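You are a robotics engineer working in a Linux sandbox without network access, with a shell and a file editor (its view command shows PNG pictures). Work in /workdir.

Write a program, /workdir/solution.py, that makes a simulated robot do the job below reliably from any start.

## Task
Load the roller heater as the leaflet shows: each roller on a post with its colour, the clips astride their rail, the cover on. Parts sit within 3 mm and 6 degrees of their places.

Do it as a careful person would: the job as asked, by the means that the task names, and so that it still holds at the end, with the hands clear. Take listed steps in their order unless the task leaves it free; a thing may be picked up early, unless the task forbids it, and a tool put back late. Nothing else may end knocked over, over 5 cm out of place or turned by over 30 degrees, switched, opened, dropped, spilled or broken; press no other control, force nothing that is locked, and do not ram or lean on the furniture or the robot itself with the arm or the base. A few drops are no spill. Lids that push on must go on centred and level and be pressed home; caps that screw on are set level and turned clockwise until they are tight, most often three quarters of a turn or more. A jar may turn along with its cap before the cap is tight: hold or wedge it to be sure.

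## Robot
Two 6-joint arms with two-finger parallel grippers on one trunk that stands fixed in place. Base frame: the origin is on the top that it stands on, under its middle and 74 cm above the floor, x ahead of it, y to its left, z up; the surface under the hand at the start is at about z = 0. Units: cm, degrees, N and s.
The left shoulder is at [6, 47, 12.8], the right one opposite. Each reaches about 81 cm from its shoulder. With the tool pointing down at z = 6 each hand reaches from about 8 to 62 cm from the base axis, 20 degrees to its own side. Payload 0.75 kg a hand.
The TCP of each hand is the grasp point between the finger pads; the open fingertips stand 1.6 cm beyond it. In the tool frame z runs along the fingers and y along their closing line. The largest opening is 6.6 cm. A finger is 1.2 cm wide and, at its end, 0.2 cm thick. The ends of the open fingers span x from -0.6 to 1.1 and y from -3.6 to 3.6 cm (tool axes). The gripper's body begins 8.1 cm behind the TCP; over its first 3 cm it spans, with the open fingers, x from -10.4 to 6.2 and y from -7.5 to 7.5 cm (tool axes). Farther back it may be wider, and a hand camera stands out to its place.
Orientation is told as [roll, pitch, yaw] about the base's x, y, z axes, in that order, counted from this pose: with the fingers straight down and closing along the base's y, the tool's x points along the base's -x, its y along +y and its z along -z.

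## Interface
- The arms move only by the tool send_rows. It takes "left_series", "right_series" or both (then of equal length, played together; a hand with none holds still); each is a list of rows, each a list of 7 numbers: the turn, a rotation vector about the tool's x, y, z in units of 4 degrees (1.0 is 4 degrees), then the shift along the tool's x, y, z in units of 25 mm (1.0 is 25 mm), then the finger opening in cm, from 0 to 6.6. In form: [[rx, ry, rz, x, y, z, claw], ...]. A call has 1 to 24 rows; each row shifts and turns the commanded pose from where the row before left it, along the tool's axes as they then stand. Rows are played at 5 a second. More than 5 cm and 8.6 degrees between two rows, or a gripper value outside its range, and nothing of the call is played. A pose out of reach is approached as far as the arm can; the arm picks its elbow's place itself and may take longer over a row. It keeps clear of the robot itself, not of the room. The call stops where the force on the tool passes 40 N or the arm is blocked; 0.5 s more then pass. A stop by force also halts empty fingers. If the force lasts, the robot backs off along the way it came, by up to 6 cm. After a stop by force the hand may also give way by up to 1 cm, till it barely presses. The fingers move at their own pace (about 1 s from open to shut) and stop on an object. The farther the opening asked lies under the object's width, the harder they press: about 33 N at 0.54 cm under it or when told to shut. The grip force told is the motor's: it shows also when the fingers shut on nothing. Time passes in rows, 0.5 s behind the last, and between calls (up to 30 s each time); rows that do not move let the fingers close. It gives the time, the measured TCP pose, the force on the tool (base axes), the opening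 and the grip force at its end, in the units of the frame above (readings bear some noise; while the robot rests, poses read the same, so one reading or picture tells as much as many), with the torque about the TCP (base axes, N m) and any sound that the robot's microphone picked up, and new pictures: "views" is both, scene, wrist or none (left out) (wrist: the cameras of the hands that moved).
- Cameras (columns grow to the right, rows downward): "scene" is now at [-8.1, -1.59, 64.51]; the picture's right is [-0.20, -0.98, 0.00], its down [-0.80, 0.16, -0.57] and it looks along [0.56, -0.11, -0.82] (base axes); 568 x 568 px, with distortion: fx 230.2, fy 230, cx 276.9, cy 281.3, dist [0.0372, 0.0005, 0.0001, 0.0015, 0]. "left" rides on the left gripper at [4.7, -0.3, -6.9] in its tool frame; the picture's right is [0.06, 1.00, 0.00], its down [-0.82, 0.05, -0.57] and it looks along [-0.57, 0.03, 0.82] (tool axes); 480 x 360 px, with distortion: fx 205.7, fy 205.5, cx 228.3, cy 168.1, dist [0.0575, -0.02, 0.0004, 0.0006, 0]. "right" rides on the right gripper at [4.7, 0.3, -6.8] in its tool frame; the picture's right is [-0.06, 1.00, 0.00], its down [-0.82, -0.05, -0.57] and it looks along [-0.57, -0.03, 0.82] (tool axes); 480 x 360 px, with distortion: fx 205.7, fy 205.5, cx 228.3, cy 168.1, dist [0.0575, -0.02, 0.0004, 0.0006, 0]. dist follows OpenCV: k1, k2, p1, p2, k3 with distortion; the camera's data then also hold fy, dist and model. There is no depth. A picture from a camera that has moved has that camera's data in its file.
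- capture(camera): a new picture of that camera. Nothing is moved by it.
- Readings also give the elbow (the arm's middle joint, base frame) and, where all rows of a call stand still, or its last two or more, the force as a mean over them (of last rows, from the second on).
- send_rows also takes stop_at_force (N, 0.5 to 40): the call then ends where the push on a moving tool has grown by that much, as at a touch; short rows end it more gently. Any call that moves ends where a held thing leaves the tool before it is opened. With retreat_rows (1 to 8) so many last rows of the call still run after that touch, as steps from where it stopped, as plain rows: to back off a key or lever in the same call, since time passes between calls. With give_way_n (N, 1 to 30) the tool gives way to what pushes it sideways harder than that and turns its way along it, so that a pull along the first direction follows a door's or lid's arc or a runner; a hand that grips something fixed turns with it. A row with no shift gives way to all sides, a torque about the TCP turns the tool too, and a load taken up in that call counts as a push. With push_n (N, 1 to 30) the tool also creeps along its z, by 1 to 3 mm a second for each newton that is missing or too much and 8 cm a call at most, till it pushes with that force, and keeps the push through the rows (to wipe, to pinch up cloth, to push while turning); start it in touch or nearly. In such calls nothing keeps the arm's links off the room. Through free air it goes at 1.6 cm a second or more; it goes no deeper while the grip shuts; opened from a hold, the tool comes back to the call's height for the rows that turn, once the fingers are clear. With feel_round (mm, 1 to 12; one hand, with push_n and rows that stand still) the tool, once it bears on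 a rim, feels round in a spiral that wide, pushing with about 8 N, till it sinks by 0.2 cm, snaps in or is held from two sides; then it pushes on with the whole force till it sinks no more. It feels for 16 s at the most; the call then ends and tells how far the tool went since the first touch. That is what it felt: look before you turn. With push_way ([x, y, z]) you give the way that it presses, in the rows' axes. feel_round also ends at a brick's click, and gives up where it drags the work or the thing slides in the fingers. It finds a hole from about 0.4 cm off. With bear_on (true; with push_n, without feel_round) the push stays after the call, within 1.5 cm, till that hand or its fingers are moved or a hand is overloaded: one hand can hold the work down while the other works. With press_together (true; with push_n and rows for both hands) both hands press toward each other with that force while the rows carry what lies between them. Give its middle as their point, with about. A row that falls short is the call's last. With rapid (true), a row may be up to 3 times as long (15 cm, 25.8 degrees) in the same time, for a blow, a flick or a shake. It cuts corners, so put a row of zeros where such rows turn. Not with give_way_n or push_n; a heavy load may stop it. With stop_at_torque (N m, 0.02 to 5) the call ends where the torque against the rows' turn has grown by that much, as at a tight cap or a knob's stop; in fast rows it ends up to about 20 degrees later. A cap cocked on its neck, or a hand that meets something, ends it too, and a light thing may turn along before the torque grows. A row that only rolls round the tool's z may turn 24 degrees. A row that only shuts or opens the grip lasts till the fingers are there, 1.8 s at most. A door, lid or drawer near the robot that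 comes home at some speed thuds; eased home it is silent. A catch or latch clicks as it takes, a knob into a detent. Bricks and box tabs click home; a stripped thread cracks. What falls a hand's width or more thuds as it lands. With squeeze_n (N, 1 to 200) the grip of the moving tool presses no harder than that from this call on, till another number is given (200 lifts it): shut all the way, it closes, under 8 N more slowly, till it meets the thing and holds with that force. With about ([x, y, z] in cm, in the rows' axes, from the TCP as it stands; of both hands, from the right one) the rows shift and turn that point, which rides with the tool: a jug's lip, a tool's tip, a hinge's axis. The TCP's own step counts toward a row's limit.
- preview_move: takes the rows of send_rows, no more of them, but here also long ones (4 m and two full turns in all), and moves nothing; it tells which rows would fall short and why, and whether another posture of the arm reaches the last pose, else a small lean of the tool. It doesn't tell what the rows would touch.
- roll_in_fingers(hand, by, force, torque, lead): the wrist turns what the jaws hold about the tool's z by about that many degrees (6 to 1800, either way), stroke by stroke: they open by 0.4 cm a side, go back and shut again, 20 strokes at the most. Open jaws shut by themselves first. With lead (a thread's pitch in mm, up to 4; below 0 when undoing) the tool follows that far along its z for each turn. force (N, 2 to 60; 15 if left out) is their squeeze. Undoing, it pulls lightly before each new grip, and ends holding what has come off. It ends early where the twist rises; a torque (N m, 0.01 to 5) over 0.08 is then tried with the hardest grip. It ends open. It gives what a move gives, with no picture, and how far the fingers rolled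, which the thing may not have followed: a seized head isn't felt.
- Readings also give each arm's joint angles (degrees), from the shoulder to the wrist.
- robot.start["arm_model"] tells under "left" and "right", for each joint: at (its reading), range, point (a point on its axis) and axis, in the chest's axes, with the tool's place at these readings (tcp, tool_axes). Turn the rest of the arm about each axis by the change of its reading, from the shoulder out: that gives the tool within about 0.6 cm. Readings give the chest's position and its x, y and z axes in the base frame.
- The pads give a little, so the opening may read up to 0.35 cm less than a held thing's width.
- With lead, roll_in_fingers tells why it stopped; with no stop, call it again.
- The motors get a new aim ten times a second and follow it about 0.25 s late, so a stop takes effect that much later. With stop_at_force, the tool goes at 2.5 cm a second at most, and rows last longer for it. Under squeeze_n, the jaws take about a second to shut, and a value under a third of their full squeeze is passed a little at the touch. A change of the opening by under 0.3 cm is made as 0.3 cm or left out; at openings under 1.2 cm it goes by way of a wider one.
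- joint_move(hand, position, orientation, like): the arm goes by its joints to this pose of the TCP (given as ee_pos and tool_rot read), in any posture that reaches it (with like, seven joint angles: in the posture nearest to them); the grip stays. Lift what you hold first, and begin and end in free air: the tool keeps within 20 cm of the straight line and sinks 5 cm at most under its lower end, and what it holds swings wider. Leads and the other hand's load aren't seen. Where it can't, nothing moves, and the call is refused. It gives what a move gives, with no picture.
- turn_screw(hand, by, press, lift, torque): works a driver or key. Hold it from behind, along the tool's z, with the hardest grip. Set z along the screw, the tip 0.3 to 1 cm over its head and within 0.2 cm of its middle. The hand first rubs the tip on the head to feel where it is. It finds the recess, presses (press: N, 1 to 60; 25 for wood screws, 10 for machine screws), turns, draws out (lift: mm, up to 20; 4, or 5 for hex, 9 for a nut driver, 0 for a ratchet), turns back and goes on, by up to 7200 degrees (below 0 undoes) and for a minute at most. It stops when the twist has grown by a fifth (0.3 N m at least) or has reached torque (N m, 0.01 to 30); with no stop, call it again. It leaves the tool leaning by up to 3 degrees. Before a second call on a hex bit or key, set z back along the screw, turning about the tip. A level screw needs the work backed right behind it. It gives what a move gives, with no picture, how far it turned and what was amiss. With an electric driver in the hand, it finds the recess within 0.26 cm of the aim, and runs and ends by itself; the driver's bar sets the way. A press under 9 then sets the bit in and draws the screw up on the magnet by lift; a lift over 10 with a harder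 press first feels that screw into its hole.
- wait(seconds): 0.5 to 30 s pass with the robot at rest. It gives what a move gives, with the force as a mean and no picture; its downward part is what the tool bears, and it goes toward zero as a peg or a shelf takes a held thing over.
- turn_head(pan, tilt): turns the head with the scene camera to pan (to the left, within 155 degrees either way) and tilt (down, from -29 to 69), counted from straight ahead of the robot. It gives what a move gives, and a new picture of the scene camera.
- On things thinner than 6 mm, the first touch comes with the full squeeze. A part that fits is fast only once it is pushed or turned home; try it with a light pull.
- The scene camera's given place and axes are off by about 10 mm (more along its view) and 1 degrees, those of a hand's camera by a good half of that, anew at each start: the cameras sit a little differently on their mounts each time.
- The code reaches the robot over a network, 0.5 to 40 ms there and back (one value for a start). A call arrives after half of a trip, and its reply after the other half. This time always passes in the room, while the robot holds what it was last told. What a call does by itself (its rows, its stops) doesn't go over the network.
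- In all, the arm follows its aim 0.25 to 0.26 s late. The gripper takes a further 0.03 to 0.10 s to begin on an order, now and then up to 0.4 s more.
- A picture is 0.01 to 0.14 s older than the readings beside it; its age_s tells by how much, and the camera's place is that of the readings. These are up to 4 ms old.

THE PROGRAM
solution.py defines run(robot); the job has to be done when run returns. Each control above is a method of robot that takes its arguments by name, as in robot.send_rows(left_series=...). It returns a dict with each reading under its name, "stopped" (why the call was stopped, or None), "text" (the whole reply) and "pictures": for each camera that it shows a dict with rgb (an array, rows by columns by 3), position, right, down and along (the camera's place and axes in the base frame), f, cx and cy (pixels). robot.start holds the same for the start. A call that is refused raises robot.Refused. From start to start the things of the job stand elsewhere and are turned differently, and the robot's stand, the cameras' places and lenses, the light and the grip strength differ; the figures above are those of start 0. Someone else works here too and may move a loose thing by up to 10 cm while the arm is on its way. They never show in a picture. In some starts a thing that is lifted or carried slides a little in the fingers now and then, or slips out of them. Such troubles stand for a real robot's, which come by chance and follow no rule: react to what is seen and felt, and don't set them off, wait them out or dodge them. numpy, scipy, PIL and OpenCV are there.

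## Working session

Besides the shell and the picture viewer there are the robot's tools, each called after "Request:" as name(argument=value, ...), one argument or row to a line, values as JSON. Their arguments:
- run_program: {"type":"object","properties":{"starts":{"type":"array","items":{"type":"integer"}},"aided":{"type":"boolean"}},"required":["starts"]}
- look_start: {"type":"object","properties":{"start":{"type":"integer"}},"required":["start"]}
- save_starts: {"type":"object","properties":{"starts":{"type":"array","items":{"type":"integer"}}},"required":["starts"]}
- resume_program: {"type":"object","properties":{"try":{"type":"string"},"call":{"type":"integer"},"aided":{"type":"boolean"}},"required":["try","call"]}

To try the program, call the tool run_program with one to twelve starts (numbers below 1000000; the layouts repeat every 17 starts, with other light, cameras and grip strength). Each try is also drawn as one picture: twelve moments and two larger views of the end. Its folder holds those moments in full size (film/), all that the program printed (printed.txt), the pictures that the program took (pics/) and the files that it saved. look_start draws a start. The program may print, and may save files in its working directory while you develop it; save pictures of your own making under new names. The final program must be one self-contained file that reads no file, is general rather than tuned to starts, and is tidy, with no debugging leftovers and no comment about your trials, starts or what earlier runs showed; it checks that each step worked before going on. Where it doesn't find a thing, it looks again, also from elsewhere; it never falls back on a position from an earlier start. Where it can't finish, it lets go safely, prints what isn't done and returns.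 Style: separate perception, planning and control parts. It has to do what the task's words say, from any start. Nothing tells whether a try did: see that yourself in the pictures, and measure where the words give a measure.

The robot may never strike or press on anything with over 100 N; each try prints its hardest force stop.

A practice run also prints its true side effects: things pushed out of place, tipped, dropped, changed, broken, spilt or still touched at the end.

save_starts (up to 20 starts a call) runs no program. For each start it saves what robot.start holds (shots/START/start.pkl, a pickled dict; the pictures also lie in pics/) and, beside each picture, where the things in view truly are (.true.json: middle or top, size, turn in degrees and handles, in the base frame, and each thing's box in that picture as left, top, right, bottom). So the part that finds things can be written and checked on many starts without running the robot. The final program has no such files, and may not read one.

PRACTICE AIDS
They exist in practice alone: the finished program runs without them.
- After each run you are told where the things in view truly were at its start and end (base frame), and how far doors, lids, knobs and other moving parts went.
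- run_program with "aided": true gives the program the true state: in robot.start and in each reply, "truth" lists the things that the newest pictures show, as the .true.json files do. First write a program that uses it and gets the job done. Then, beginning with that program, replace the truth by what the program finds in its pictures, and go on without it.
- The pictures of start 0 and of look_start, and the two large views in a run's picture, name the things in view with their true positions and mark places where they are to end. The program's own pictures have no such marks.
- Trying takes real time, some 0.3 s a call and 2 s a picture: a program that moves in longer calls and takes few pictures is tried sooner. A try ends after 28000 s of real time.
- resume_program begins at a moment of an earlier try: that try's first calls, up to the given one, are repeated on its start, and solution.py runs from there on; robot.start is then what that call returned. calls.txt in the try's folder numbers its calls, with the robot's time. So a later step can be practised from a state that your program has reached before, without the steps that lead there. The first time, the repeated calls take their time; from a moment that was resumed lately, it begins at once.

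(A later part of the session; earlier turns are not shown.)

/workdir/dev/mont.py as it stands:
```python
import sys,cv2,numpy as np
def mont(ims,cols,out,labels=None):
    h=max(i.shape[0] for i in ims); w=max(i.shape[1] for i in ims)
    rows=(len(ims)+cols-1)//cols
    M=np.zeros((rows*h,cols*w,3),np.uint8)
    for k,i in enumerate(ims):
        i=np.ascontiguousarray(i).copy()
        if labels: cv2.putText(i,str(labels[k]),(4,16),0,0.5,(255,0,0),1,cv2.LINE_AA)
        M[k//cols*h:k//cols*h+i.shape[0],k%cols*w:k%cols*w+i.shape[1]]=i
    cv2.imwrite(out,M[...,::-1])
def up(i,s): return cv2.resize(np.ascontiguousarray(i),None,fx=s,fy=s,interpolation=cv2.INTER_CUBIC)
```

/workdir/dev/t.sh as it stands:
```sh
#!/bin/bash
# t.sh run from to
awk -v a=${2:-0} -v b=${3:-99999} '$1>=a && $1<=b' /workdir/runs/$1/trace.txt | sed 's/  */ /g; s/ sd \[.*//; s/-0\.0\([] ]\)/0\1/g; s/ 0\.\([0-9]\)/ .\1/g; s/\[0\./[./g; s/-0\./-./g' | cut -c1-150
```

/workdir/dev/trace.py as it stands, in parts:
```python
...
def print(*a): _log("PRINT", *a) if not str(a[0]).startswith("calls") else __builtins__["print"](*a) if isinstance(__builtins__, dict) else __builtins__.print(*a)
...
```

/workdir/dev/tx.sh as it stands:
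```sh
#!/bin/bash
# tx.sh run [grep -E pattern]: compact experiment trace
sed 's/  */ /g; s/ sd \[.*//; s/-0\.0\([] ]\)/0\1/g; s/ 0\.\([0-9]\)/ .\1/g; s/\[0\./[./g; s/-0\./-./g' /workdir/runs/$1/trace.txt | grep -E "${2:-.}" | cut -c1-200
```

View /workdir/runs/038_start88/film.png

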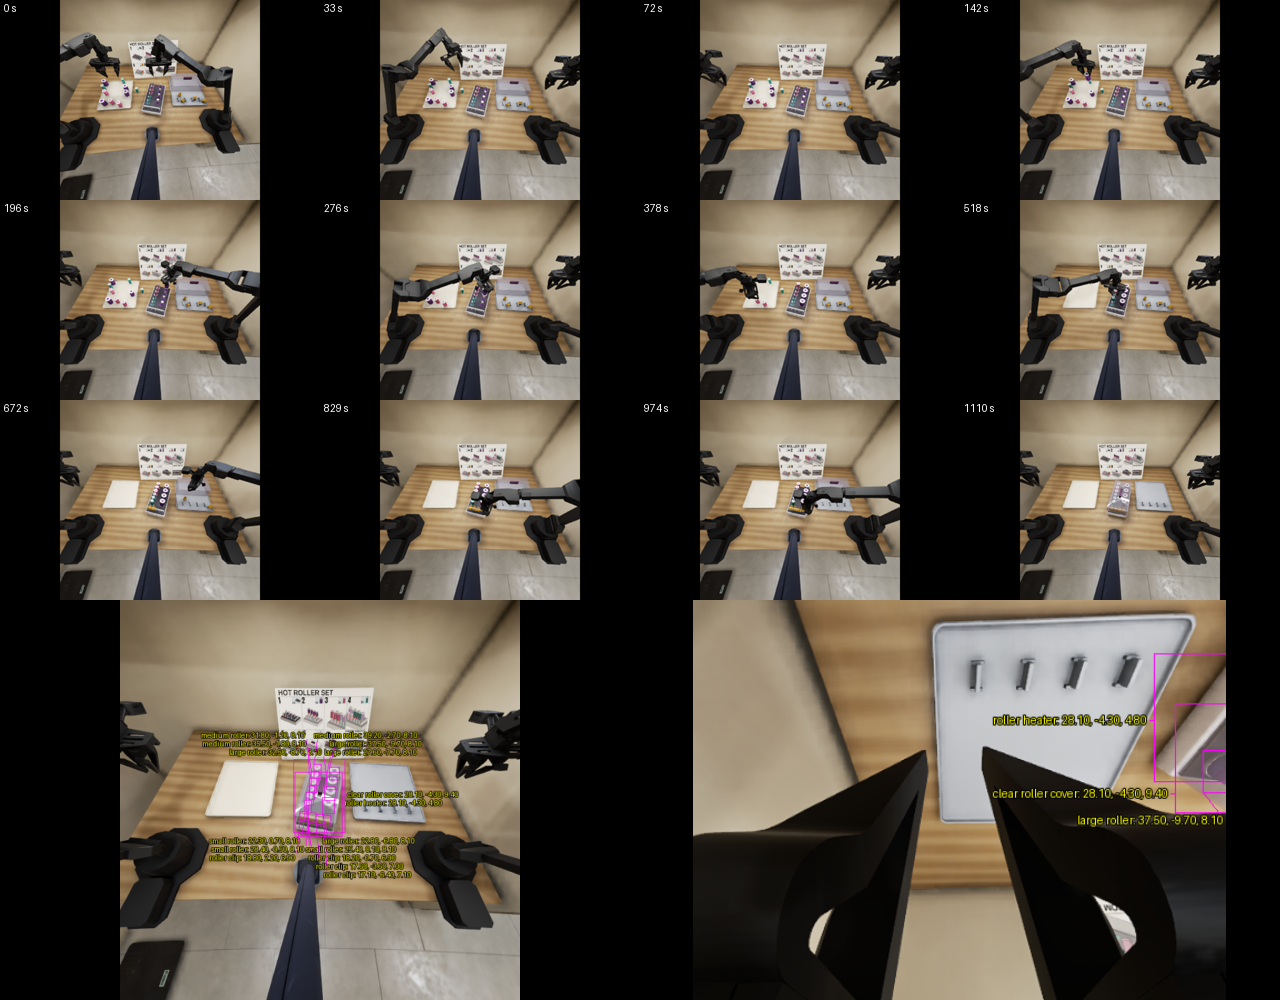

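```bash
cd /workdir && cat runs/038_start88/printed.txt | head -5; dev/t.sh 038_start88 630 672; echo ......; dev/t.sh 038_start88 838 880
```

```text
calls 912 | 
 630 go r [23.25 -44.53 13.76] miss [.4 .4 .4] [-.29 .13 -.26] b-.2 F [2 -0 -7] w 1.64
 630 PLAN ('right', 'clip', 'held', 'grasp', 0, 'pitch 16', 'slot', 13, '[10.4 4.5 5.0]', 'tilt 0', 'cost 1.4')
 630 SEAT
 631 go r [17.07 -5.00 13.78] miss [-.6 .1 -.1] [-.10 -.15 -.28] b0.0 F [-2 -10 -4] w 1.64
 632 held clip 60/66 s0.93 at [17.03 -4.94 13.88] yaw -15.4 tilt 1.6 d [.9 -.6 -.4][.03 -.03 .13]
 632 fit heater 119/132 s0.00 at [28.20 -3.40 -.03] yaw 165.0 tilt .1 d [-.1 -.1 -.1][-.01 -.07 -.03]
 632 AIM foot in seat [-.00 .13 8.91] sidestep [.00 .00 .00]
 633 go r [17.00 -4.92 11.36] miss [-.2 .1 .0] [-.01 -.14 -.29] b0.0 L[.10 -.41 .19] F [3 14 1] w 1.64
 634 go r [16.98 -5.11 9.97] miss [-.2 .0 -.1] [.01 .04 -.04] b0.1 L[-.05 .29 -.23] F [-1 0 6] w 1.64
 635 go r [17.10 -4.88 9.34] miss [-.2 0 .4] [-.11 -.19 -.06] b0.3 L[-.06 -.33 .35] F [-3 -10 -3] w 1.64
 636 go r [17.04 -5.08 8.67] miss [-.1 .0 .0] [-.05 .01 -.03] b0.2 L[-.07 .09 -.07] F [1 1 5] w 1.64
 637 held clip 64/66 s0.91 at [17.02 -5.10 8.62] yaw -14.9 tilt 3.6 d [1.0 .2 .1][-.01 .00 -.00]
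 637 fit heater 96/103 s0.00 at [28.18 -3.46 -.03] yaw 165.4 tilt .1 d [.1 .1 .4][.01 .06 -.03]
 637 AIM foot in seat [.03 .08 3.65] sidestep [.00 .00 .00]
 638 go r [17.02 -5.12 8.60] miss [-.2 .1 0] [-.05 -.05 .02] b0.2 L[-.01 .07 -.01] F [-0 -2 0] w 1.64
 639 go r [16.97 -5.22 8.21] miss [.1 .0 .1] [.00 .05 .04] b0.2 L[.04 .04 .17] F [-1 -6 0] w 1.64
 640 go r [16.91 -5.24 7.78] miss [.3 -.1 .1] [.06 .07 .08] b0.2 L[.05 -.02 .10] F [-2 -8 -0] w 1.64
 641 go r [16.90 -5.22 7.72] miss [.2 -.1 -.1] [.07 .05 .06] b0.2 L[.06 .00 -.01] F [-3 -11 -0] w 1.64
 642 go r [16.91 -5.20 7.73] miss [.1 -.1 -.1] [.06 .03 -.01] b0.1 L[.05 -.06 -.02] F [-2 -9 -0] w 1.64
 643 go r [17.07 -4.93 7.46] miss [-.6 .0 -.1] [-.10 -.24 -.08] b0.1 L[-.15 -.05 -.38] F [-3 -4 2] w 1.64
 644 go r [17.09 -5.25 7.37] miss [.3 .1 0] [-.11 .08 .10] b0.1 L[-.10 -.08 -.05] F [2 2 -2] w 1.64
 645 go r [16.88 -5.23 7.36] miss [.2 .1 0] [.10 .06 .01] b0.0 L[.21 .03 .31] F [2 3 0] w 1.64
 646 go r [16.81 -5.18 7.34] miss [.1 -.2 -.1] [.17 .00 .01] b0.1 L[.14 -.04 .01] F [-1 0 -1] w 1.64
 647 go r [16.95 -5.24 7.36] miss [.1 -.2 -.1] [.03 .07 -.02] b0.0 L[-.08 -.01 -.26] F [0 2 0] w 1.64
 648 go r [17.11 -5.05 7.12] miss [-.6 .3 -.1] [-.13 -.12 -.10] b0.1 L[-.08 .27 -.20] F [1 0 6] w 1.64
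 649 go r [17.06 -5.17 7.03] miss [.1 .1 -.1] [-.08 .00 .09] b0.2 L[-.05 -.08 -.13] F [-2 -12 -3] w 1.64
 650 go r [17.00 -5.14 6.89] miss [-.1 .1 -.1] [-.02 -.03 -.11] b0.1 L[-.02 -.07 -.17] F [-2 -7 4] w 1.64
 651 go r [16.99 -5.14 6.88] miss [-.3 .1 -.1] [-.01 -.03 -.24] b0.1 P1.1 L[-.00 -.05 -.15] F [-2 -9 5] w 1.64
 652 go r [17.00 -5.14 6.88] miss [-.3 .1 0] [-.02 -.03 -.25] b0.1 P3.4 L[-.00 -.06 -.04] F [2 1 11] w 1.64
 653 go r [16.99 -5.13 6.88] miss [-.3 .1 0] [-.01 -.04 -.25] b0.1 P5.9 L[.02 -.07 -.02] F [2 3 15] w 1.64
 654 go r [16.99 -5.14 6.75] miss [-.3 .1 -.1] [-.01 -.03 -.12] b0.1 P8.3 L[.01 .09 -.04] F [2 6 14] w 1.64
 655 go r [17.00 -5.17 6.69] miss [-.3 .1 -.1] [-.02 -.01 -.19] b0.1 P9.5 L[-.01 .11 -.06] F [1 -0 13] w 1.64
 656 go r [16.97 -5.22 6.55] miss [.2 -.1 .0] [.00 .04 -.11] b0.1 P11.3 L[-.04 -.25 -.03] F [-1 -5 11] w 1.64
 657 go r [16.97 -5.27 6.31] miss [.1 .0 .0] [.01 .09 -.01] b0.1 P12.4 L[.00 .13 .07] F [3 6 16] w 1.64
 657 pressed to 26 N, left .04 miss [.01 .09] push 13 max 13
 658 go r [16.94 -5.31 6.09] miss [.0 .0 .1] [.04 .14 -.03] b0.1 P12.5 L[.03 .26 .21] F [0 -2 15] w 1.64
 659 go r [16.95 -5.35 5.63] miss [.4 -.1 .0] [.03 .18 .21] b0.1 P12.9 L[-.02 .18 .03] F [-3 -11 12] w 1.64
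 660 go r [16.96 -5.24 5.57] miss [.0 .0 .0] [.02 .07 -.19] b0.1 P10.8 L[.01 -.02 .07] F [-3 -12 15] w 1.64
 661 go r [16.96 -5.22 5.55] miss [-.1 .0 .0] [.02 .05 -.23] b0.1 P12.7 L[.02 -.05 .07] F [-2 -6 18] w 1.64
 662 go r [16.97 -5.21 5.54] miss [-.1 .0 .0] [.01 .04 -.24] b0.1 P15.0 L[.01 -.07 .06] F [-0 -3 21] w 1.64
 663 go r [16.97 -5.20 5.53] miss [-.1 .0 -.2] [.01 .03 -.24] b0.1 P17.4 L[-.01 -.09 -.19] F [1 2 24] w 1.64
 664 go r [16.98 -5.17 5.51] miss [-.3 .1 -.2] [-.00 -.01 -.23] b0.1 P19.8 L[-.01 .06 -.22] F [3 10 30] w 1.64
 665 go r [16.99 -5.16 5.50] miss [-.3 .2 -.4] [-.01 -.01 -.24] b0.1 P22.1 L[.02 .04 -.34] F [0 4 25] w 1.64
 666 go r [16.99 -5.16 5.49] miss [-.3 .2 -.4] [-.01 -.01 -.24] b0.1 P24.5 L[.02 .05 -.34] F [-1 2 25] w 1.64
 666 pressed to 26 N, left .39 miss [-.01 -.01] push 27 max 27
 666 pressed to 26 N, left 1.31 miss [-.01 -.01] push 27 max 27
 667 go r [17.07 -4.88 9.67] miss [.0 .1 -.1] [.02 .01 -.02] b0.1 F [-3 -11 -9] w 1.64
 668 fingers 2.34 -> 2.34
 669 go r [17.04 -4.66 14.47] miss [-.4 .2 0] [.06 -.07 .03] b0.0 F [-1 1 -7] w 2.34
 669 CHECK_SEATED
 670 fit heater 105/115 s0.00 at [28.18 -3.45 -.04] yaw 165.4 tilt .1 d [.0 .1 .0][.00 -.01 -.04]
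 670 fit clip 75/87 s0.93 at [16.95 -5.36 5.75] yaw -13.8 tilt 2.7 d [-2.3 -1.2 .8][.03 -.19 .81]
 670 SITS 13 [-2.3 -1.2 .8][.03 -.19 .81]
 671 go r [16.94 -5.26 12.66] miss [0 .0 -.1] [.00 -.02 -.14] b0.1 F [2 1 5] w 2.34
 672 go r [16.90 -5.30 11.21] miss [.0 0 -.2] [.04 .02 -.12] b0.2 F [1 1 6] w 2.34
......
 838 go r [16.70 -6.12 7.94] miss [-1.2 .1 -.1] [.16 -.33 -.32] b0.0 P0.0 F [-3 -11 -2] w 1.68
 839 go r [16.77 -6.07 12.20] miss [.3 -.1 .2] [-.04 .03 .02] b0.1 F [0 1 -2] w 1.68
 840 go r [16.75 -6.16 13.67] miss [0 .0 .3] [-.05 .04 -.15] b0.1 F [0 2 -8] w 1.68
 840 PLAN ('right', 'clip', 'held', 'grasp', 0, 'pitch 16', 'slot', 13, '[10.4 4.5 5.0]', 'tilt 0', 'cost 1.4')
 840 SEAT
 841 go r [16.88 -6.01 14.01] miss [-.9 .3 .2] [-.01 -.24 -.51] b0.0 F [-4 -9 -4] w 1.68
 842 held clip 55/63 s0.91 at [16.98 -5.92 14.14] yaw -12.9 tilt 3.0 d [-3.7 -.9 -.3][.04 .13 .11]
 842 fit heater 111/120 s0.00 at [28.03 -4.37 .00] yaw 168.4 tilt .1 d [.1 .0 .7][-.10 .28 .00]
 842 AIM foot in seat [-.10 .61 9.13] sidestep [.00 -.14 .00]
 843 go r [17.05 -6.39 11.53] miss [-.3 .0 -.1] [-.09 -.14 -.33] b0.0 L[-.18 -.44 -.41] F [2 12 1] w 1.68
 844 go r [17.09 -6.51 9.99] miss [-.1 .0 -.1] [-.13 -.02 .05] b0.2 L[-.21 .05 -.35] F [-1 0 4] w 1.68
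 845 go r [17.02 -6.57 9.19] miss [.0 .2 .1] [-.06 .04 .09] b0.1 L[.01 .20 .17] F [-0 -3 2] w 1.68
 846 go r [16.94 -6.45 8.60] miss [-.1 .2 .0] [.02 -.09 -.10] b0.1 L[.16 -.12 .30] F [-2 -10 -0] w 1.68
 847 held clip 42/53 s0.90 at [16.90 -6.47 8.61] yaw -11.0 tilt 1.9 d [-.5 .9 .5][-.03 -.07 .03]
 847 fit heater 98/107 s0.00 at [27.97 -4.32 .05] yaw 169.0 tilt .1 d [0 .1 .6][.06 -.03 .05]
 847 AIM foot in seat [-.05 .13 3.58] sidestep [.00 -.14 .00]
 848 go r [16.87 -6.51 8.60] miss [-.2 -.2 .2] [.06 -.10 .01] b0.2 L[-.00 .01 .05] F [-0 2 1] w 1.68
 849 go r [16.97 -6.71 8.56] miss [.2 .1 -.1] [-.05 .10 .04] b0.1 L[-.05 .01 -.08] F [1 3 0] w 1.68
 850 go r [16.99 -6.65 8.58] miss [.0 .2 -.2] [-.07 .04 -.02] b0.1 L[-.01 .05 -.10] F [0 -2 1] w 1.68
 851 go r [16.89 -6.66 8.12] miss [.2 -.1 -.1] [.03 .05 .10] b0.2 L[.00 .04 -.09] F [-2 -10 -0] w 1.68
 852 go r [16.89 -6.52 7.86] miss [-.4 -.1 .2] [.03 -.09 -.08] b0.1 L[.00 .07 .17] F [-2 -8 1] w 1.68
 853 go r [16.97 -6.49 7.94] miss [-.1 .0 .1] [-.05 -.12 -.08] b0.2 L[-.01 -.24 .13] F [-3 -10 -2] w 1.68
 854 go r [16.92 -6.60 7.89] miss [.3 .0 -.2] [.00 -.01 .04] b0.1 L[.03 -.25 -.18] F [3 11 -1] w 1.68
 855 go r [16.89 -6.68 7.54] miss [-.2 .0 .1] [.03 .07 .01] b0.1 L[.04 .37 .16] F [0 1 5] w 1.68
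 856 go r [16.91 -6.53 7.45] miss [.1 -.1 .2] [.01 -.08 .08] b0.3 L[.05 -.18 .25] F [-2 -9 -3] w 1.68
 857 go r [16.88 -6.53 7.23] miss [0 0 -.2] [.04 -.08 -.13] b0.1 L[.03 -.26 -.27] F [-1 -1 3] w 1.68
 858 go r [16.91 -6.62 7.13] miss [.3 0 .1] [.01 .01 .10] b0.0 L[.08 -.15 .28] F [3 10 0] w 1.68
 859 go r [16.92 -6.70 7.00] miss [.0 0 .1] [.00 .09 -.03] b0.0 L[-.05 .14 -.01] F [-1 -1 3] w 1.68
 860 go r [16.93 -6.69 7.00] miss [-.2 .0 .1] [-.01 .08 -.25] b0.1 L[-.06 .12 -.02] F [-5 -14 5] w 1.68
 861 go r [16.94 -6.66 6.99] miss [-.2 .0 .1] [-.02 .05 -.24] b0.1 P2.4 L[-.06 .06 -.03] F [-4 -14 8] w 1.68
 862 go r [16.99 -6.65 6.97] miss [-.1 .0 .2] [-.07 .04 -.23] b0.1 P4.7 L[-.11 -.08 .06] F [-4 -14 9] w 1.68
 863 go r [16.98 -6.63 6.96] miss [-.1 .3 -.1] [-.05 .02 -.24] b0.1 P6.9 L[.04 -.09 .03] F [-0 -8 14] w 1.68
 864 go r [16.96 -6.63 6.94] miss [-.1 .1 -.1] [-.04 .02 -.23] b0.1 P9.2 L[-.05 -.08 -.16] F [2 2 17] w 1.68
 865 go r [16.92 -6.62 6.83] miss [-.1 .0 -.1] [-.00 .01 -.14] b0.1 P11.4 L[-.03 -.05 -.11] F [3 6 17] w 1.68
 866 go r [16.92 -6.78 6.42] miss [.2 -.1 .0] [.00 .17 .16] b0.1 P12.7 L[-.06 .33 -.04] F [1 2 13] w 1.68
 866 pressed to 26 N, left .09 miss [.00 .17] push 11 max 13
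 867 go r [16.92 -6.81 6.06] miss [.5 .0 .2] [.01 .20 .11] b0.1 P11.2 L[.04 .08 .37] F [-2 -10 11] w 1.68
 868 go r [16.89 -6.78 5.80] miss [.4 .0 -.3] [.03 .17 .01] b0.1 P10.1 L[.02 -.03 -.27] F [-2 -10 13] w 1.68
 869 go r [16.91 -6.67 5.45] miss [.3 0 -.1] [.02 .06 .10] b0.1 P10.0 L[.02 -.01 -.04] F [0 -3 16] w 1.68
 870 go r [16.94 -6.64 5.36] miss [-.1 .1 0] [-.02 .03 -.16] b0.1 P9.1 L[-.01 -.01 .03] F [-2 -9 14] w 1.68
 871 go r [16.94 -6.64 5.30] miss [.0 .1 0] [-.02 .03 -.10] b0.1 P10.6 L[.00 -.06 .05] F [-2 -7 13] w 1.68
 871 pressed to 26 N, left .10 miss [-.02 .03] push 12 max 13
 872 go r [16.94 -6.68 5.15] miss [.1 0 .0] [-.02 .07 -.10] b0.1 P11.5 L[-.06 -.02 .00] F [0 -2 15] w 1.68
 873 go r [16.94 -6.67 5.14] miss [-.2 .1 .1] [-.02 .06 -.24] b0.1 P12.5 L[.01 .06 .17] F [3 1 28] w 1.68
 874 go r [16.93 -6.67 5.14] miss [-.2 .0 -.1] [-.01 .06 -.25] b0.1 P14.9 L[-.06 .05 -.15] F [-2 -5 23] w 1.68
 875 go r [16.93 -6.67 5.14] miss [-.2 .0 -.1] [-.01 .06 -.25] b0.1 P17.4 L[-.06 .05 -.15] F [-0 -6 23] w 1.68
 875 pressed to 19 N, left .86 miss [-.01 .06] push 20 max 20
 876 go r [16.95 -6.74 9.29] miss [0 .0 .0] [.01 .00 -.01] b0.0 F [1 -3 -6] w 1.68
 877 fingers 2.38 -> 2.38
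 878 go r [16.96 -6.35 14.77] miss [-.4 .1 .3] [.03 -.13 -.27] b-.1 F [1 1 -7] w 2.38
 878 CHECK_SEATED
 879 fit heater 85/92 s0.00 at [27.99 -4.32 .01] yaw 169.0 tilt .1 d [.0 .1 .1][-.01 -.01 .01]
 879 fit clip 69/78 s0.90 at [16.91 -6.82 5.48] yaw -10.7 tilt 5.3 d [-5.2 -.2 .3][.01 -.07 .49]
 879 SITS 13 [-5.2 -.2 .3][.01 -.07 .49]
 879 PLAN ('right', 'cover', '[42.2 -33.6 9.6]', 'grasp', 0, 'pitch 0', 'slot', 14, '[.0 .0 4.3]', 'tilt 0', 'cost 1.4')
 879 PICK
 880 go r [42.39 -33.47 15.40] miss [-.2 .7 .1] [-.19 -.09 -.25] b0.0 F [-11 -4 -5] w 3.28
```

```bash
cd /workdir && for r in 038_start94 038_start98 038_start95 038_start101 038_start89; do echo == $r; dev/tx.sh $r 'SITS 1[0-3]|SETB|PLAN.*clip.*held' | cut -c1-150; done
```

```text
== 038_start94
 178 SETBACK the left arm stopped short: stopped in row 7 (left hand): the held thing left the tool; the commanded pose is now the measured one
 580 PLAN ('right', 'clip', 'held', 'grasp', 0, 'pitch 0', 'slot', 13, '[10.4 4.5 5.0]', 'tilt 0', 'cost .9')
 619 SITS 13 [-2.6 .8 -.8][.02 -.04 .26]
 633 PLAN ('right', 'clip', 'held', 'grasp', 0, 'pitch 0', 'slot', 12, '[10.4 1.5 5.0]', 'tilt 0', 'cost 1.0')
 663 SITS 12 [-.6 -.3 .5][.05 .07 .18]
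 677 PLAN ('right', 'clip', 'held', 'grasp', 0, 'pitch 16', 'slot', 10, '[10.4 -4.5 5.0]', 'tilt 0', 'cost 3.0')
 711 SITS 10 [-.4 .9 .1][.02 -.02 .10]
 726 PLAN ('right', 'clip', 'held', 'grasp', 0, 'pitch 24', 'slot', 11, '[10.4 -1.5 5.0]', 'tilt 0', 'cost 3.9')
 762 SITS 11 [2.3 -.1 -.6][.01 -.04 .81]
 776 PLAN ('right', 'clip', 'held', 'grasp', 0, 'pitch 24', 'slot', 11, '[10.4 -1.5 5.0]', 'tilt 0', 'cost 3.9')
 814 SITS 11 [.4 -.2 .2][-.06 -.15 .13]
== 038_start98
 460 PLAN ('right', 'clip', 'held', 'grasp', 0, 'pitch 24', 'slot', 10, '[10.4 -4.5 5.0]', 'tilt 0', 'cost 5.2')
 499 SITS 10 [-.1 .3 1.5][-.03 -.06 .04]
 501 SETBACK a clip has moved
 504 SETBACK a clip has moved
 519 PLAN ('right', 'clip', 'held', 'grasp', 0, 'pitch 16', 'slot', 11, '[10.4 -1.5 5.0]', 'tilt 0', 'cost 2.2')
 562 SITS 11 [.0 .3 -.6][-.04 -.03 .33]
 576 PLAN ('right', 'clip', 'held', 'grasp', 0, 'pitch 8', 'slot', 12, '[10.4 1.5 5.0]', 'tilt 0', 'cost 1.2')
 614 SITS 12 [.1 .1 -.3][-.05 .01 .07]
 629 PLAN ('right', 'clip', 'held', 'grasp', 0, 'pitch 15', 'slot', None, '[16.0 -10.0 .0]', 'tilt 0', 'cost 7.2')
 656 PLAN ('right', 'clip', 'held', 'grasp', 0, 'pitch 0', 'slot', 13, '[10.4 4.5 5.0]', 'tilt 0', 'cost .8')
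 696 SITS 13 [.1 1.0 -.1][-.08 -.12 .23]
== 038_start95
 432 PLAN ('right', 'clip', 'held', 'grasp', 0, 'pitch 16', 'slot', 12, '[10.4 1.5 5.0]', 'tilt 0', 'cost 3.5')
 474 SITS 12 [0 .4 .8][-.01 -.04 .10]
 488 PLAN ('right', 'clip', 'held', 'grasp', 0, 'pitch 8', 'slot', 11, '[10.4 -1.5 5.0]', 'tilt 0', 'cost 4.4')
 519 SITS 11 [-.6 -1.8 -.1][.05 -.02 .29]
 521 SETBACK a clip has moved
 536 PLAN ('right', 'clip', 'held', 'grasp', 0, 'pitch 8', 'slot', 10, '[10.4 -4.5 5.0]', 'tilt 0', 'cost 2.5')
 569 SITS 10 [-.6 1.7 .3][-.05 -.06 .38]
 584 PLAN ('right', 'clip', 'held', 'grasp', 0, 'pitch 25', 'slot', None, '[14.0 -10.0 .0]', 'tilt 0', 'cost 8.5')
 615 PLAN ('left', 'clip', 'held', 'grasp', 0, 'pitch 16', 'slot', 13, '[10.4 4.5 5.0]', 'tilt 0', 'cost 1.5')
 653 SITS 13 [-.3 -.5 .7][-.01 -.14 .03]
== 038_start101
 424 SETBACK a clip has moved
 439 PLAN ('right', 'clip', 'held', 'grasp', 0, 'pitch 0', 'slot', 13, '[10.4 4.5 5.0]', 'tilt 0', 'cost .9')
 469 SITS 13 [-1.4 0 .2][-.04 -.05 .14]
 483 PLAN ('right', 'clip', 'held', 'grasp', 0, 'pitch 8', 'slot', 12, '[10.4 1.5 5.0]', 'tilt 0', 'cost .9')
 516 SITS 12 [-1.1 -.6 -.5][-.02 -.03 .21]
 530 PLAN ('right', 'clip', 'held', 'grasp', 0, 'pitch 8', 'slot', 11, '[10.4 -1.5 5.0]', 'tilt 0', 'cost 2.9')
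 563 SITS 11 [-1.2 -1.3 -.8][-.01 -.10 .42]
 578 PLAN ('right', 'clip', 'held', 'grasp', 0, 'pitch 5', 'slot', None, '[44.0 -22.0 .0]', 'tilt 0', 'cost 9.0')
 605 PLAN ('right', 'clip', 'held', 'grasp', 0, 'pitch 8', 'slot', 10, '[10.4 -4.5 5.0]', 'tilt 0', 'cost 2.7')
 641 SITS 10 [-.8 -.7 -.8][.00 -.03 .31]
== 038_start89
 450 PLAN ('right', 'clip', 'held', 'grasp', 0, 'pitch 8', 'slot', 13, '[10.4 4.5 5.0]', 'tilt 0', 'cost 1.5')
 488 SITS 13 [.7 .3 1.2][.00 -.02 .17]
 502 PLAN ('right', 'clip', 'held', 'grasp', 0, 'pitch 8', 'slot', 12, '[10.4 1.5 5.0]', 'tilt 0', 'cost .8')
 541 SITS 12 [0 .3 .7][-.01 -.05 .19]
 543 SETBACK a clip has moved
 558 PLAN ('right', 'clip', 'held', 'grasp', 0, 'pitch 0', 'slot', 11, '[10.4 -1.5 5.0]', 'tilt 0', 'cost 1.7')
 592 SITS 11 [-1.3 .7 1.1][-.02 .01 -.09]
 606 PLAN ('right', 'clip', 'held', 'grasp', 0, 'pitch 0', 'slot', 10, '[10.4 -4.5 5.0]', 'tilt 0', 'cost 3.0')
 641 SITS 10 [-1.6 .3 .5][-.02 -.06 .32]
```

```bash
cd /workdir; for r in runs/03[0-8]_*; do r=$(basename $r); echo == $r; grep -E 'SITS 1[0-3]' runs/$r/trace.txt | awk '{print $3,$4,$5,$6,$7,$8,$9,$10}' | tr '\n' ';'; echo; done; cat runs/03[38]_*/trace.txt | grep -E 'SITS [0-9] ' | python3 -c "
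import sys,re,numpy as np
a=np.array([[float(x) for x in re.findall(r'-?\d+\.\d+',l)] for l in sys.stdin if 'False' not in l])
t=np.hypot(a[:,0],a[:,1]); print(len(a),np.percentile(t,[50,90,99,100]),np.percentile(a[:,5],[1,50,99]),np.percentile(np.hypot(a[:,3],a[:,4]),[50,90,100]))"
```

```text
== 030_start61

== 031_start61

== 032_start61
11 [-1.1 0.3 0.6][-0.02 -0.02 0.12]  ;10 [-0.7 -0.2 -0.1][-0.01 -0.10 0.33]  ;12 [-0.6 0.4 -0.8][-0.04 -0.05 0.15]  ;13 [-0.2 -1.1 -0.1][-0.03 -0.06 0.01]  ;
== 033_start68
10 [1.5 -0.2 -0.3][-0.04 0.05 0.18]  ;11 [7.1 -0.7 0.6][-0.03 0.27 0.36]  ;11 [-1.4 -1.1 -0.2][-0.03 0.08 0.46]  ;12 [6.9 -0.7 -1.2][-0.03 0.30 0.55]  ;12 [8.2 -1.2 0.7][-0.04 0.31 1.07]  ;12 [-0.4 -0.0 0.4][-0.05 -0.07 0.16]  ;13 [0.1 -0.5 0.3][-0.02 -0.00 0.22]  ;
== 033_start76
13 [0.3 0.3 0.4][-0.01 -0.06 -0.01]  ;12 [1.0 0.1 -0.2][-0.02 -0.13 0.34]  ;11 [1.6 0.9 0.5][-0.01 -0.08 0.17]  ;10 [-0.5 0.0 0.1][-0.01 -0.13 0.45]  ;
== 033_start77
13 [-0.8 1.4 1.3][-0.02 -0.00 0.14]  ;12 [-0.3 1.3 -0.3][-0.02 0.04 0.27]  ;10 [-2.3 1.0 -0.3][-0.02 -0.03 0.18]  ;11 [0.9 -0.5 1.0][-0.01 -0.12 0.30]  ;
== 033_start78
11 [-0.1 2.9 1.5][-0.03 0.03 0.10]  ;10 [-2.0 -0.7 -0.7][0.03 -0.01 0.00]  ;13 [-1.5 -0.5 -0.4][0.03 -0.09 0.05]  ;
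== 033_start81
10 [-0.1 -0.5 -0.5][-0.00 -0.13 0.70]  ;10 [-0.5 -1.3 -1.0][0.03 0.02 0.85]  ;10 [-3.4 -0.7 -1.1][0.01 -0.19 0.61]  ;10 [-2.0 -0.6 -0.2][0.01 0.15 0.73]  ;10 [-2.1 -0.5 -0.4][0.01 -0.28 0.73]  ;11 [-0.3 -0.7 -0.8][0.01 0.02 0.12]  ;12 [-0.8 -1.2 -0.1][0.01 -0.07 0.27]  ;13 [-1.0 -0.7 -0.2][0.01 -0.08 0.24]  ;
== 033_start82
13 [0.6 0.2 0.6][-0.00 -0.04 0.10]  ;12 [0.1 0.4 -0.3][-0.03 -0.08 0.19]  ;11 [-1.6 -0.2 0.2][-0.01 -0.07 0.39]  ;10 [-0.4 -0.4 0.1][0.02 -0.09 0.39]  ;
== 034_start78

== 035_start78

== 036_start78
12 [1.0 1.1 0.4][-0.03 -0.08 0.97]  ;12 [0.2 1.2 0.6][-0.10 -0.15 0.55]  ;
== 037_start78
12 False      ;12 [0.9 -0.2 0.3][0.02 -0.09 0.28]  ;
== 038_start101
13 [-1.4 -0.0 0.2][-0.04 -0.05 0.14]  ;12 [-1.1 -0.6 -0.5][-0.02 -0.03 0.21]  ;11 [-1.2 -1.3 -0.8][-0.01 -0.10 0.42]  ;10 [-0.8 -0.7 -0.8][0.00 -0.03 0.31]  ;
== 038_start88
10 [-0.6 -1.1 -0.0][0.01 -0.05 0.19]  ;11 [0.3 1.2 -0.2][-0.04 -0.09 0.41]  ;12 [-0.9 -1.4 -0.5][0.03 -0.11 0.41]  ;13 [-2.3 -1.2 0.8][0.03 -0.19 0.81]  ;13 [-3.3 -0.8 1.0][-0.02 -0.31 0.91]  ;13 [-6.1 -0.4 -0.2][0.00 -0.29 0.73]  ;13 [-2.5 -0.4 -0.1][0.01 -0.21 0.68]  ;13 [-5.2 -0.2 0.3][0.01 -0.07 0.49]  ;
== 038_start89
13 [0.7 0.3 1.2][0.00 -0.02 0.17]  ;12 [-0.0 0.3 0.7][-0.01 -0.05 0.19]  ;11 [-1.3 0.7 1.1][-0.02 0.01 -0.09]  ;10 [-1.6 0.3 0.5][-0.02 -0.06 0.32]  ;
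== 038_start94
13 [-2.6 0.8 -0.8][0.02 -0.04 0.26]  ;12 [-0.6 -0.3 0.5][0.05 0.07 0.18]  ;10 [-0.4 0.9 0.1][0.02 -0.02 0.10]  ;11 [2.3 -0.1 -0.6][0.01 -0.04 0.81]  ;11 [0.4 -0.2 0.2][-0.06 -0.15 0.13]  ;
== 038_start95
12 [-0.0 0.4 0.8][-0.01 -0.04 0.10]  ;11 [-0.6 -1.8 -0.1][0.05 -0.02 0.29]  ;10 [-0.6 1.7 0.3][-0.05 -0.06 0.38]  ;13 [-0.3 -0.5 0.7][-0.01 -0.14 0.03]  ;
== 038_start98
10 [-0.1 0.3 1.5][-0.03 -0.06 0.04]  ;11 [0.0 0.3 -0.6][-0.04 -0.03 0.33]  ;12 [0.1 0.1 -0.3][-0.05 0.01 0.07]  ;13 [0.1 1.0 -0.1][-0.08 -0.12 0.23]  ;
120 [0.5        1.21655251 1.70286997 1.82482876] [-0.1081  0.03    0.2781] [0.06324555 0.14063884 0.21931712]grep: runs/034_start78/trace.txt: No such file or directory
grep: runs/035_start78/trace.txt: No such file or directory
```

```bash
cd /workdir && dev/tx.sh 033_start81 'SITS 1|AIM|pressed|PLAN.*clip.*held' | tail -52 | cut -c1-130; dev/tx.sh 038_start94 'SITS 1|AIM|pressed|PLAN.*clip.*held' | tail -21 | cut -c1-130
```

```text
 593 pressed to 26 N, left .06 miss [-.02 -.01] push 15 max 15
 600 pressed to 26 N, left .34 miss [-.08 -.09] push 27 max 27
 600 pressed to 26 N, left 1.49 miss [-.08 -.09] push 27 max 27
 604 SITS 10 [-.5 -1.3 -1.0][.03 .02 .85]
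 619 PLAN ('left', 'clip', 'held', 'grasp', 0, 'pitch 8', 'slot', 10, '[10.4 -4.5 5.0]', 'tilt 0', 'cost 2.7')
 621 AIM foot in seat [-.19 .22 8.69] sidestep [.00 -.13 .00]
 626 AIM foot in seat [-.09 .10 3.61] sidestep [.00 -.13 .00]
 641 pressed to 26 N, left .09 miss [.01 .00] push 14 max 14
 650 pressed to 26 N, left .20 miss [.06 .03] push 28 max 28
 650 pressed to 26 N, left 1.35 miss [.06 .03] push 28 max 28
 654 SITS 10 [-3.4 -.7 -1.1][.01 -.19 .61]
 670 PLAN ('left', 'clip', 'held', 'grasp', 0, 'pitch 8', 'slot', 10, '[10.4 -4.5 5.0]', 'tilt 0', 'cost 2.7')
 672 AIM foot in seat [-.35 -.19 8.56] sidestep [.00 .25 .00]
 677 AIM foot in seat [-.08 .09 3.62] sidestep [.00 .25 .00]
 693 pressed to 26 N, left .04 miss [-.01 -.05] push 15 max 16
 700 pressed to 26 N, left .41 miss [-.02 -.06] push 29 max 29
 700 pressed to 26 N, left 1.56 miss [-.02 -.06] push 29 max 29
 704 SITS 10 [-2.0 -.6 -.2][.01 .15 .73]
 719 PLAN ('left', 'clip', 'held', 'grasp', 0, 'pitch 8', 'slot', 10, '[10.4 -4.5 5.0]', 'tilt 0', 'cost 2.7')
 721 AIM foot in seat [-.06 .65 8.75] sidestep [.00 -.25 .00]
 727 AIM foot in seat [.10 .04 3.14] sidestep [.00 -.25 .00]
 740 pressed to 26 N, left .04 miss [-.00 -.02] push 12 max 12
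 749 pressed to 26 N, left .22 miss [.03 .03] push 28 max 28
 749 pressed to 26 N, left 1.37 miss [.03 .03] push 28 max 28
 753 SITS 10 [-2.1 -.5 -.4][.01 -.28 .73]
 768 PLAN ('right', 'clip', 'held', 'grasp', 0, 'pitch 16', 'slot', 11, '[10.4 -1.5 5.0]', 'tilt 0', 'cost 2.2')
 770 AIM foot in seat [-.01 -.06 8.88] sidestep [.00 .00 .00]
 776 AIM foot in seat [.09 .13 3.21] sidestep [.00 .00 .00]
 797 pressed to 26 N, left -.23 miss [.10 .14] push 17 max 19
 801 pressed to 26 N, left -.16 miss [.08 .07] push 17 max 19
 807 pressed to 25 N, left .71 miss [.04 .06] push 25 max 25
 811 SITS 11 [-.3 -.7 -.8][.01 .02 .12]
 825 PLAN ('right', 'clip', 'held', 'grasp', 0, 'pitch 8', 'slot', 12, '[10.4 1.5 5.0]', 'tilt 0', 'cost 1.3')
 827 AIM foot in seat [.04 .02 8.90] sidestep [.00 .00 .00]
 832 AIM foot in seat [.07 .09 3.38] sidestep [.00 .00 .00]
 847 pressed to 26 N, left -.03 miss [-.01 -.02] push 4 max 5
 854 pressed to 26 N, left -.10 miss [.05 .05] push 9 max 11
 860 pressed to 17 N, left .79 miss [.04 .03] push 18 max 18
 864 SITS 12 [-.8 -1.2 -.1][.01 -.07 .27]
 878 PLAN ('right', 'clip', 'held', 'grasp', 0, 'pitch 15', 'slot', None, '[16.0 -12.0 .0]', 'tilt 0', 'cost 7.4')
 888 pressed to 4 N, left .58 miss [-.13 -.24] push 10 max 10
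 905 PLAN ('right', 'clip', 'held', 'grasp', 0, 'pitch 8', 'slot', 13, '[10.4 4.5 5.0]', 'tilt 0', 'cost .8')
 907 AIM foot in seat [-.10 .00 8.97] sidestep [.00 .00 .00]
 912 AIM foot in seat [.10 -.08 3.47] sidestep [.00 .00 .00]
 924 pressed to 26 N, left .09 miss [-.01 .03] push 6 max 6
 929 pressed to 26 N, left .00 miss [.01 .00] push 7 max 7
 934 pressed to 13 N, left .77 miss [.04 .03] push 15 max 15
 938 SITS 13 [-1.0 -.7 -.2][.01 -.08 .24]
 962 pressed to 7 N, left .04 miss [.08 -.07] push 0 max 0
 962 pressed to 26 N, left -.21 miss [.08 -.07] push 0 max 0
 964 pressed to 6 N, left .69 miss [-.05 -.12] push 8 max 8
 968 SITS 14 [.0 -.1 -.2][.05 -.12 -.08]
 703 pressed to 26 N, left -.07 miss [.01 .04] push 12 max 13
 707 pressed to 19 N, left .76 miss [-.03 .04] push 22 max 22
 711 SITS 10 [-.4 .9 .1][.02 -.02 .10]
 726 PLAN ('right', 'clip', 'held', 'grasp', 0, 'pitch 24', 'slot', 11, '[10.4 -1.5 5.0]', 'tilt 0', 'cost 3.9')
 728 AIM foot in seat [-.06 -.29 8.79] sidestep [.00 .00 .00]
 733 AIM foot in seat [-.15 -.07 3.32] sidestep [.00 .00 .00]
 750 pressed to 26 N, left -.01 miss [-.02 -.09] push 13 max 13
 758 pressed to 26 N, left .50 miss [-.03 .01] push 27 max 27
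 758 pressed to 26 N, left 1.42 miss [-.03 .01] push 27 max 27
 762 SITS 11 [2.3 -.1 -.6][.01 -.04 .81]
 776 PLAN ('right', 'clip', 'held', 'grasp', 0, 'pitch 24', 'slot', 11, '[10.4 -1.5 5.0]', 'tilt 0', 'cost 3.9')
 778 AIM foot in seat [-.38 -.08 8.47] sidestep [.00 .03 .00]
 783 AIM foot in seat [-.13 .03 3.25] sidestep [.00 .03 .00]
 798 pressed to 26 N, left .09 miss [-.03 -.06] push 12 max 12
 808 pressed to 26 N, left -.17 miss [-.17 -.04] push 21 max 24
 810 pressed to 26 N, left .74 miss [-.18 -.04] push 26 max 26
 814 SITS 11 [.4 -.2 .2][-.06 -.15 .13]
 839 pressed to 7 N, left .05 miss [-.04 -.03] push 1 max 1
 839 pressed to 26 N, left .03 miss [-.04 -.03] push 1 max 1
 840 pressed to 7 N, left .70 miss [-.05 -.05] push 7 max 7
 844 SITS 14 [0 .1 .1][.01 -.00 -.13]
```

```bash
cd /workdir && dev/t.sh 033_start81 586 604 | cut -c1-140; echo; dev/t.sh 033_start81 634 654 | cut -c1-140; grep -n -i "clip" runs/033_start81/printed.txt | head -3
```

```text
 586 go l [25.43 9.10 7.02] miss [.4 .0 .2] [-.04 .05 -.24] b0.1 L[.12 -.11 .40] F [-7 10 4] w 1.58
 587 go l [25.41 9.11 6.96] miss [.3 0 -.3] [-.03 .03 -.20] b0.1 P2.7 L[.10 .00 -.12] F [4 -6 17] w 1.58
 588 go l [25.38 9.14 6.92] miss [.3 .1 -.2] [.00 .01 -.21] b0.1 P5.0 L[.00 .17 -.17] F [3 -6 16] w 1.58
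 589 go l [25.39 9.14 6.91] miss [.3 .4 .4] [-.00 .01 -.24] b0.1 P7.3 L[-.11 .13 .24] F [-3 5 10] w 1.58
 590 go l [25.38 9.14 6.82] miss [-.2 .1 .2] [.01 .01 -.16] b0.1 P9.9 L[-.11 -.39 -.07] F [-5 8 10] w 1.58
 591 go l [25.35 9.18 6.62] miss [.0 -.1 -.2] [.04 -.04 -.05] b0.1 P11.7 L[.04 .07 -.18] F [2 -6 18] w 1.58
 592 go l [25.40 9.15 6.51] miss [.3 .1 .1] [-.02 -.00 -.14] b0.1 P12.3 L[.05 .13 .23] F [1 -3 18] w 1.58
 593 go l [25.41 9.16 6.41] miss [.2 .0 .1] [-.02 -.01 -.06] b0.1 P13.9 L[.10 .17 .31] F [-3 4 14] w 1.58
 593 pressed to 26 N, left .06 miss [-.02 -.01] push 15 max 15
 594 go l [25.38 9.17 6.13] miss [-.3 -.1 .1] [.01 -.02 .03] b0.1 P14.5 L[-.03 -.24 .01] F [-5 9 11] w 1.58
 595 go l [25.40 9.21 5.85] miss [-.1 .1 .1] [-.01 -.06 .03] b0.1 P14.2 L[-.04 .07 -.01] F [2 -6 19] w 1.58
 596 go l [25.37 9.23 5.75] miss [.2 .2 -.1] [.01 -.08 -.15] b0.1 P13.8 L[-.01 .32 -.13] F [0 1 21] w 1.58
 597 go l [25.40 9.23 5.74] miss [.1 0 -.3] [-.01 -.08 -.24] b0.1 P15.5 L[.10 .03 -.16] F [-7 15 17] w 1.58
 598 go l [25.41 9.22 5.74] miss [.1 0 -.2] [-.02 -.07 -.25] b0.1 P18.2 L[.11 -.01 -.05] F [-5 12 21] w 1.58
 599 go l [25.45 9.23 5.75] miss [0 .2 -.1] [-.06 -.08 -.26] b0.1 P21.1 L[.04 -.08 -.12] F [-4 7 26] w 1.58
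 600 go l [25.46 9.24 5.75] miss [.0 .3 .0] [-.08 -.09 -.25] b0.1 P23.9 L[.04 .01 -.04] F [2 -1 36] w 1.58
 600 pressed to 26 N, left .34 miss [-.08 -.09] push 27 max 27
 600 pressed to 26 N, left 1.49 miss [-.08 -.09] push 27 max 27
 601 go l [25.37 8.95 9.79] miss [-.1 -.1 -.1] [.01 .01 .03] b0 F [1 -3 -1] w 1.58
 602 fingers 2.2800000000000002 -> 2.21
 603 go l [25.53 8.97 14.71] miss [.4 .2 .0] [-.13 .08 -.21] b-.1 F [-0 1 -7] w 2.28
 603 CHECK_SEATED
 604 fit heater 234/260 s0.00 at [32.21 .19 .06] yaw 150.4 tilt .2 d [.1 -.1 .0][.04 .05 .06]
 604 fit clip 119/134 s0.94 at [25.37 9.24 5.91] yaw 149.5 tilt 1.4 d [-.5 -1.3 -1.0][.03 .02 .85]
 604 SITS 10 [-.5 -1.3 -1.0][.03 .02 .85]

 634 go l [25.41 9.49 6.98] miss [-.2 0 .0] [-.01 -.06 .03] b0.2 L[.02 -.06 .01] F [-5 8 -1] w 1.61
 635 go l [25.45 9.46 6.98] miss [.1 .0 -.1] [-.05 -.04 -.25] b0.1 L[.10 -.10 .02] F [-1 3 8] w 1.61
 636 go l [25.46 9.41 6.96] miss [.3 .1 -.1] [-.07 .01 -.23] b0.1 P2.8 L[.10 -.06 .04] F [2 -1 13] w 1.63
 637 go l [25.44 9.42 6.96] miss [.3 .1 .0] [-.05 .00 -.25] b0.1 P5.4 L[.09 -.02 .13] F [3 -2 16] w 1.63
 638 go l [25.41 9.46 6.85] miss [.2 .1 .0] [-.01 -.03 -.14] b0.1 P8.3 L[.02 .18 .03] F [3 -6 19] w 1.63
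 639 go l [25.41 9.46 6.77] miss [.2 .2 -.1] [-.01 -.03 -.17] b0.1 P9.8 L[.00 .11 -.09] F [-4 9 11] w 1.63
 640 go l [25.41 9.43 6.60] miss [.0 .1 -.1] [-.01 -.01 -.08] b0.1 P11.7 L[-.02 -.00 -.10] F [-4 10 12] w 1.63
 641 go l [25.39 9.42 6.45] miss [0 .0 0] [.01 .00 -.09] b0.1 P12.6 L[-.03 -.07 -.10] F [-1 6 15] w 1.63
 641 pressed to 26 N, left .09 miss [.01 .00] push 14 max 14
 642 go l [25.38 9.46 6.24] miss [0 0 .1] [.02 -.04 -.04] b0.1 P13.6 L[-.00 .01 .06] F [-1 0 14] w 1.63
 643 go l [25.40 9.42 5.97] miss [0 -.1 .1] [-.00 .00 .02] b0.1 P14.1 L[.07 -.09 .22] F [-0 2 17] w 1.63
 644 go l [25.40 9.44 5.73] miss [-.1 .0 .0] [-.00 -.01 -.01] b0.1 P13.9 L[-.04 -.08 -.07] F [2 -2 17] w 1.63
 645 go l [25.39 9.44 5.65] miss [.1 .2 .0] [.01 -.01 -.17] b0.1 P14.0 L[-.08 .11 -.13] F [3 -7 24] w 1.63
 646 go l [25.38 9.42 5.64] miss [.2 .3 .1] [.02 .00 -.23] b0.1 P15.9 L[-.10 .11 -.04] F [-0 -0 21] w 1.63
 647 go l [25.37 9.41 5.64] miss [.3 .2 .1] [.03 .02 -.23] b0.1 P18.4 L[-.08 .14 .02] F [-3 3 22] w 1.63
 648 go l [25.36 9.40 5.63] miss [.3 .0 .3] [.04 .02 -.22] b0.1 P21.0 L[.01 .04 .39] F [-4 5 21] w 1.63
 649 go l [25.34 9.39 5.62] miss [.2 .0 .0] [.05 .03 -.21] b0.1 P23.5 L[-.06 -.02 -.02] F [-5 7 23] w 1.61
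 650 go l [25.34 9.39 5.61] miss [.2 .1 .1] [.06 .03 -.20] b0.1 P25.9 L[-.07 -.00 .07] F [-4 1 26] w 1.61
 650 pressed to 26 N, left .20 miss [.06 .03] push 28 max 28
 650 pressed to 26 N, left 1.35 miss [.06 .03] push 28 max 28
 651 go l [25.28 9.12 9.77] miss [.1 0 .2] [.03 .03 .01] b0.0 F [-0 -2 -4] w 1.61
 652 fingers 2.31 -> 2.26
 653 go l [25.38 9.22 14.67] miss [.3 .1 .0] [-.04 .02 -.17] b-.1 F [-1 1 -8] w 2.3
 653 CHECK_SEATED
 654 fit heater 219/249 s0.00 at [32.14 .23 .04] yaw 150.5 tilt .1 d [.1 -.1 .0][.01 .06 .04]
 654 fit clip 112/129 s0.93 at [25.38 9.44 5.65] yaw 149.5 tilt 3.4 d [-3.4 -.7 -1.1][.01 -.19 .61]
 654 SITS 10 [-3.4 -.7 -1.1][.01 -.19 .61]
1:calls 970 | 500 SETBACK the right arm stopped short: stopped (right hand): the force on the tool passe | 522 SETBACK the clip has shifted in the hand | 526 SETBACK the clip has shifted in the hand | 538 SETBACK the right arm stopped short: out of reach
```

```bash
cd /workdir && cat dev/raw.py | head -30; CROP=120,40,340,260 python3 dev/raw.py 033_start81 2 554 604 654 704 753 811; dev/tx.sh 033_start81 'SITS 10'
```

```text
"""raw.py run scale call...: the raw pictures of these calls, turned upright; optional crop via env CROP=x0,y0,x1,y1"""
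import sys,os; sys.path.insert(0,'/workdir/dev')
import replay, numpy as np, cv2
from mont import mont
run=sys.argv[1]; s=float(sys.argv[2]); ks=list(map(int,sys.argv[3:])); st,C=replay.calls(run); ims=[]
for k in ks:
    for c,p in replay.withpics(run,k,C[k-1][2])['pictures'].items():
        im=p['rgb'] if c=='scene' else p['rgb'][::-1,::-1]
        if os.environ.get('CROP'): a=list(map(int,os.environ['CROP'].split(','))); im=im[a[1]:a[3],a[0]:a[2]]
        ims.append(cv2.resize((255*(im/255)**.8).astype(np.uint8),None,fx=s,fy=s,interpolation=cv2.INTER_CUBIC))
mont(ims,max(1,min(len(ims),1950//ims[0].shape[1])),'/workdir/tmp/a.png',ks)
 505 SITS 10 [-.1 -.5 -.5][-.00 -.13 .70]
 604 SITS 10 [-.5 -1.3 -1.0][.03 .02 .85]
 654 SITS 10 [-3.4 -.7 -1.1][.01 -.19 .61]
 704 SITS 10 [-2.0 -.6 -.2][.01 .15 .73]
 753 SITS 10 [-2.1 -.5 -.4][.01 -.28 .73]
```

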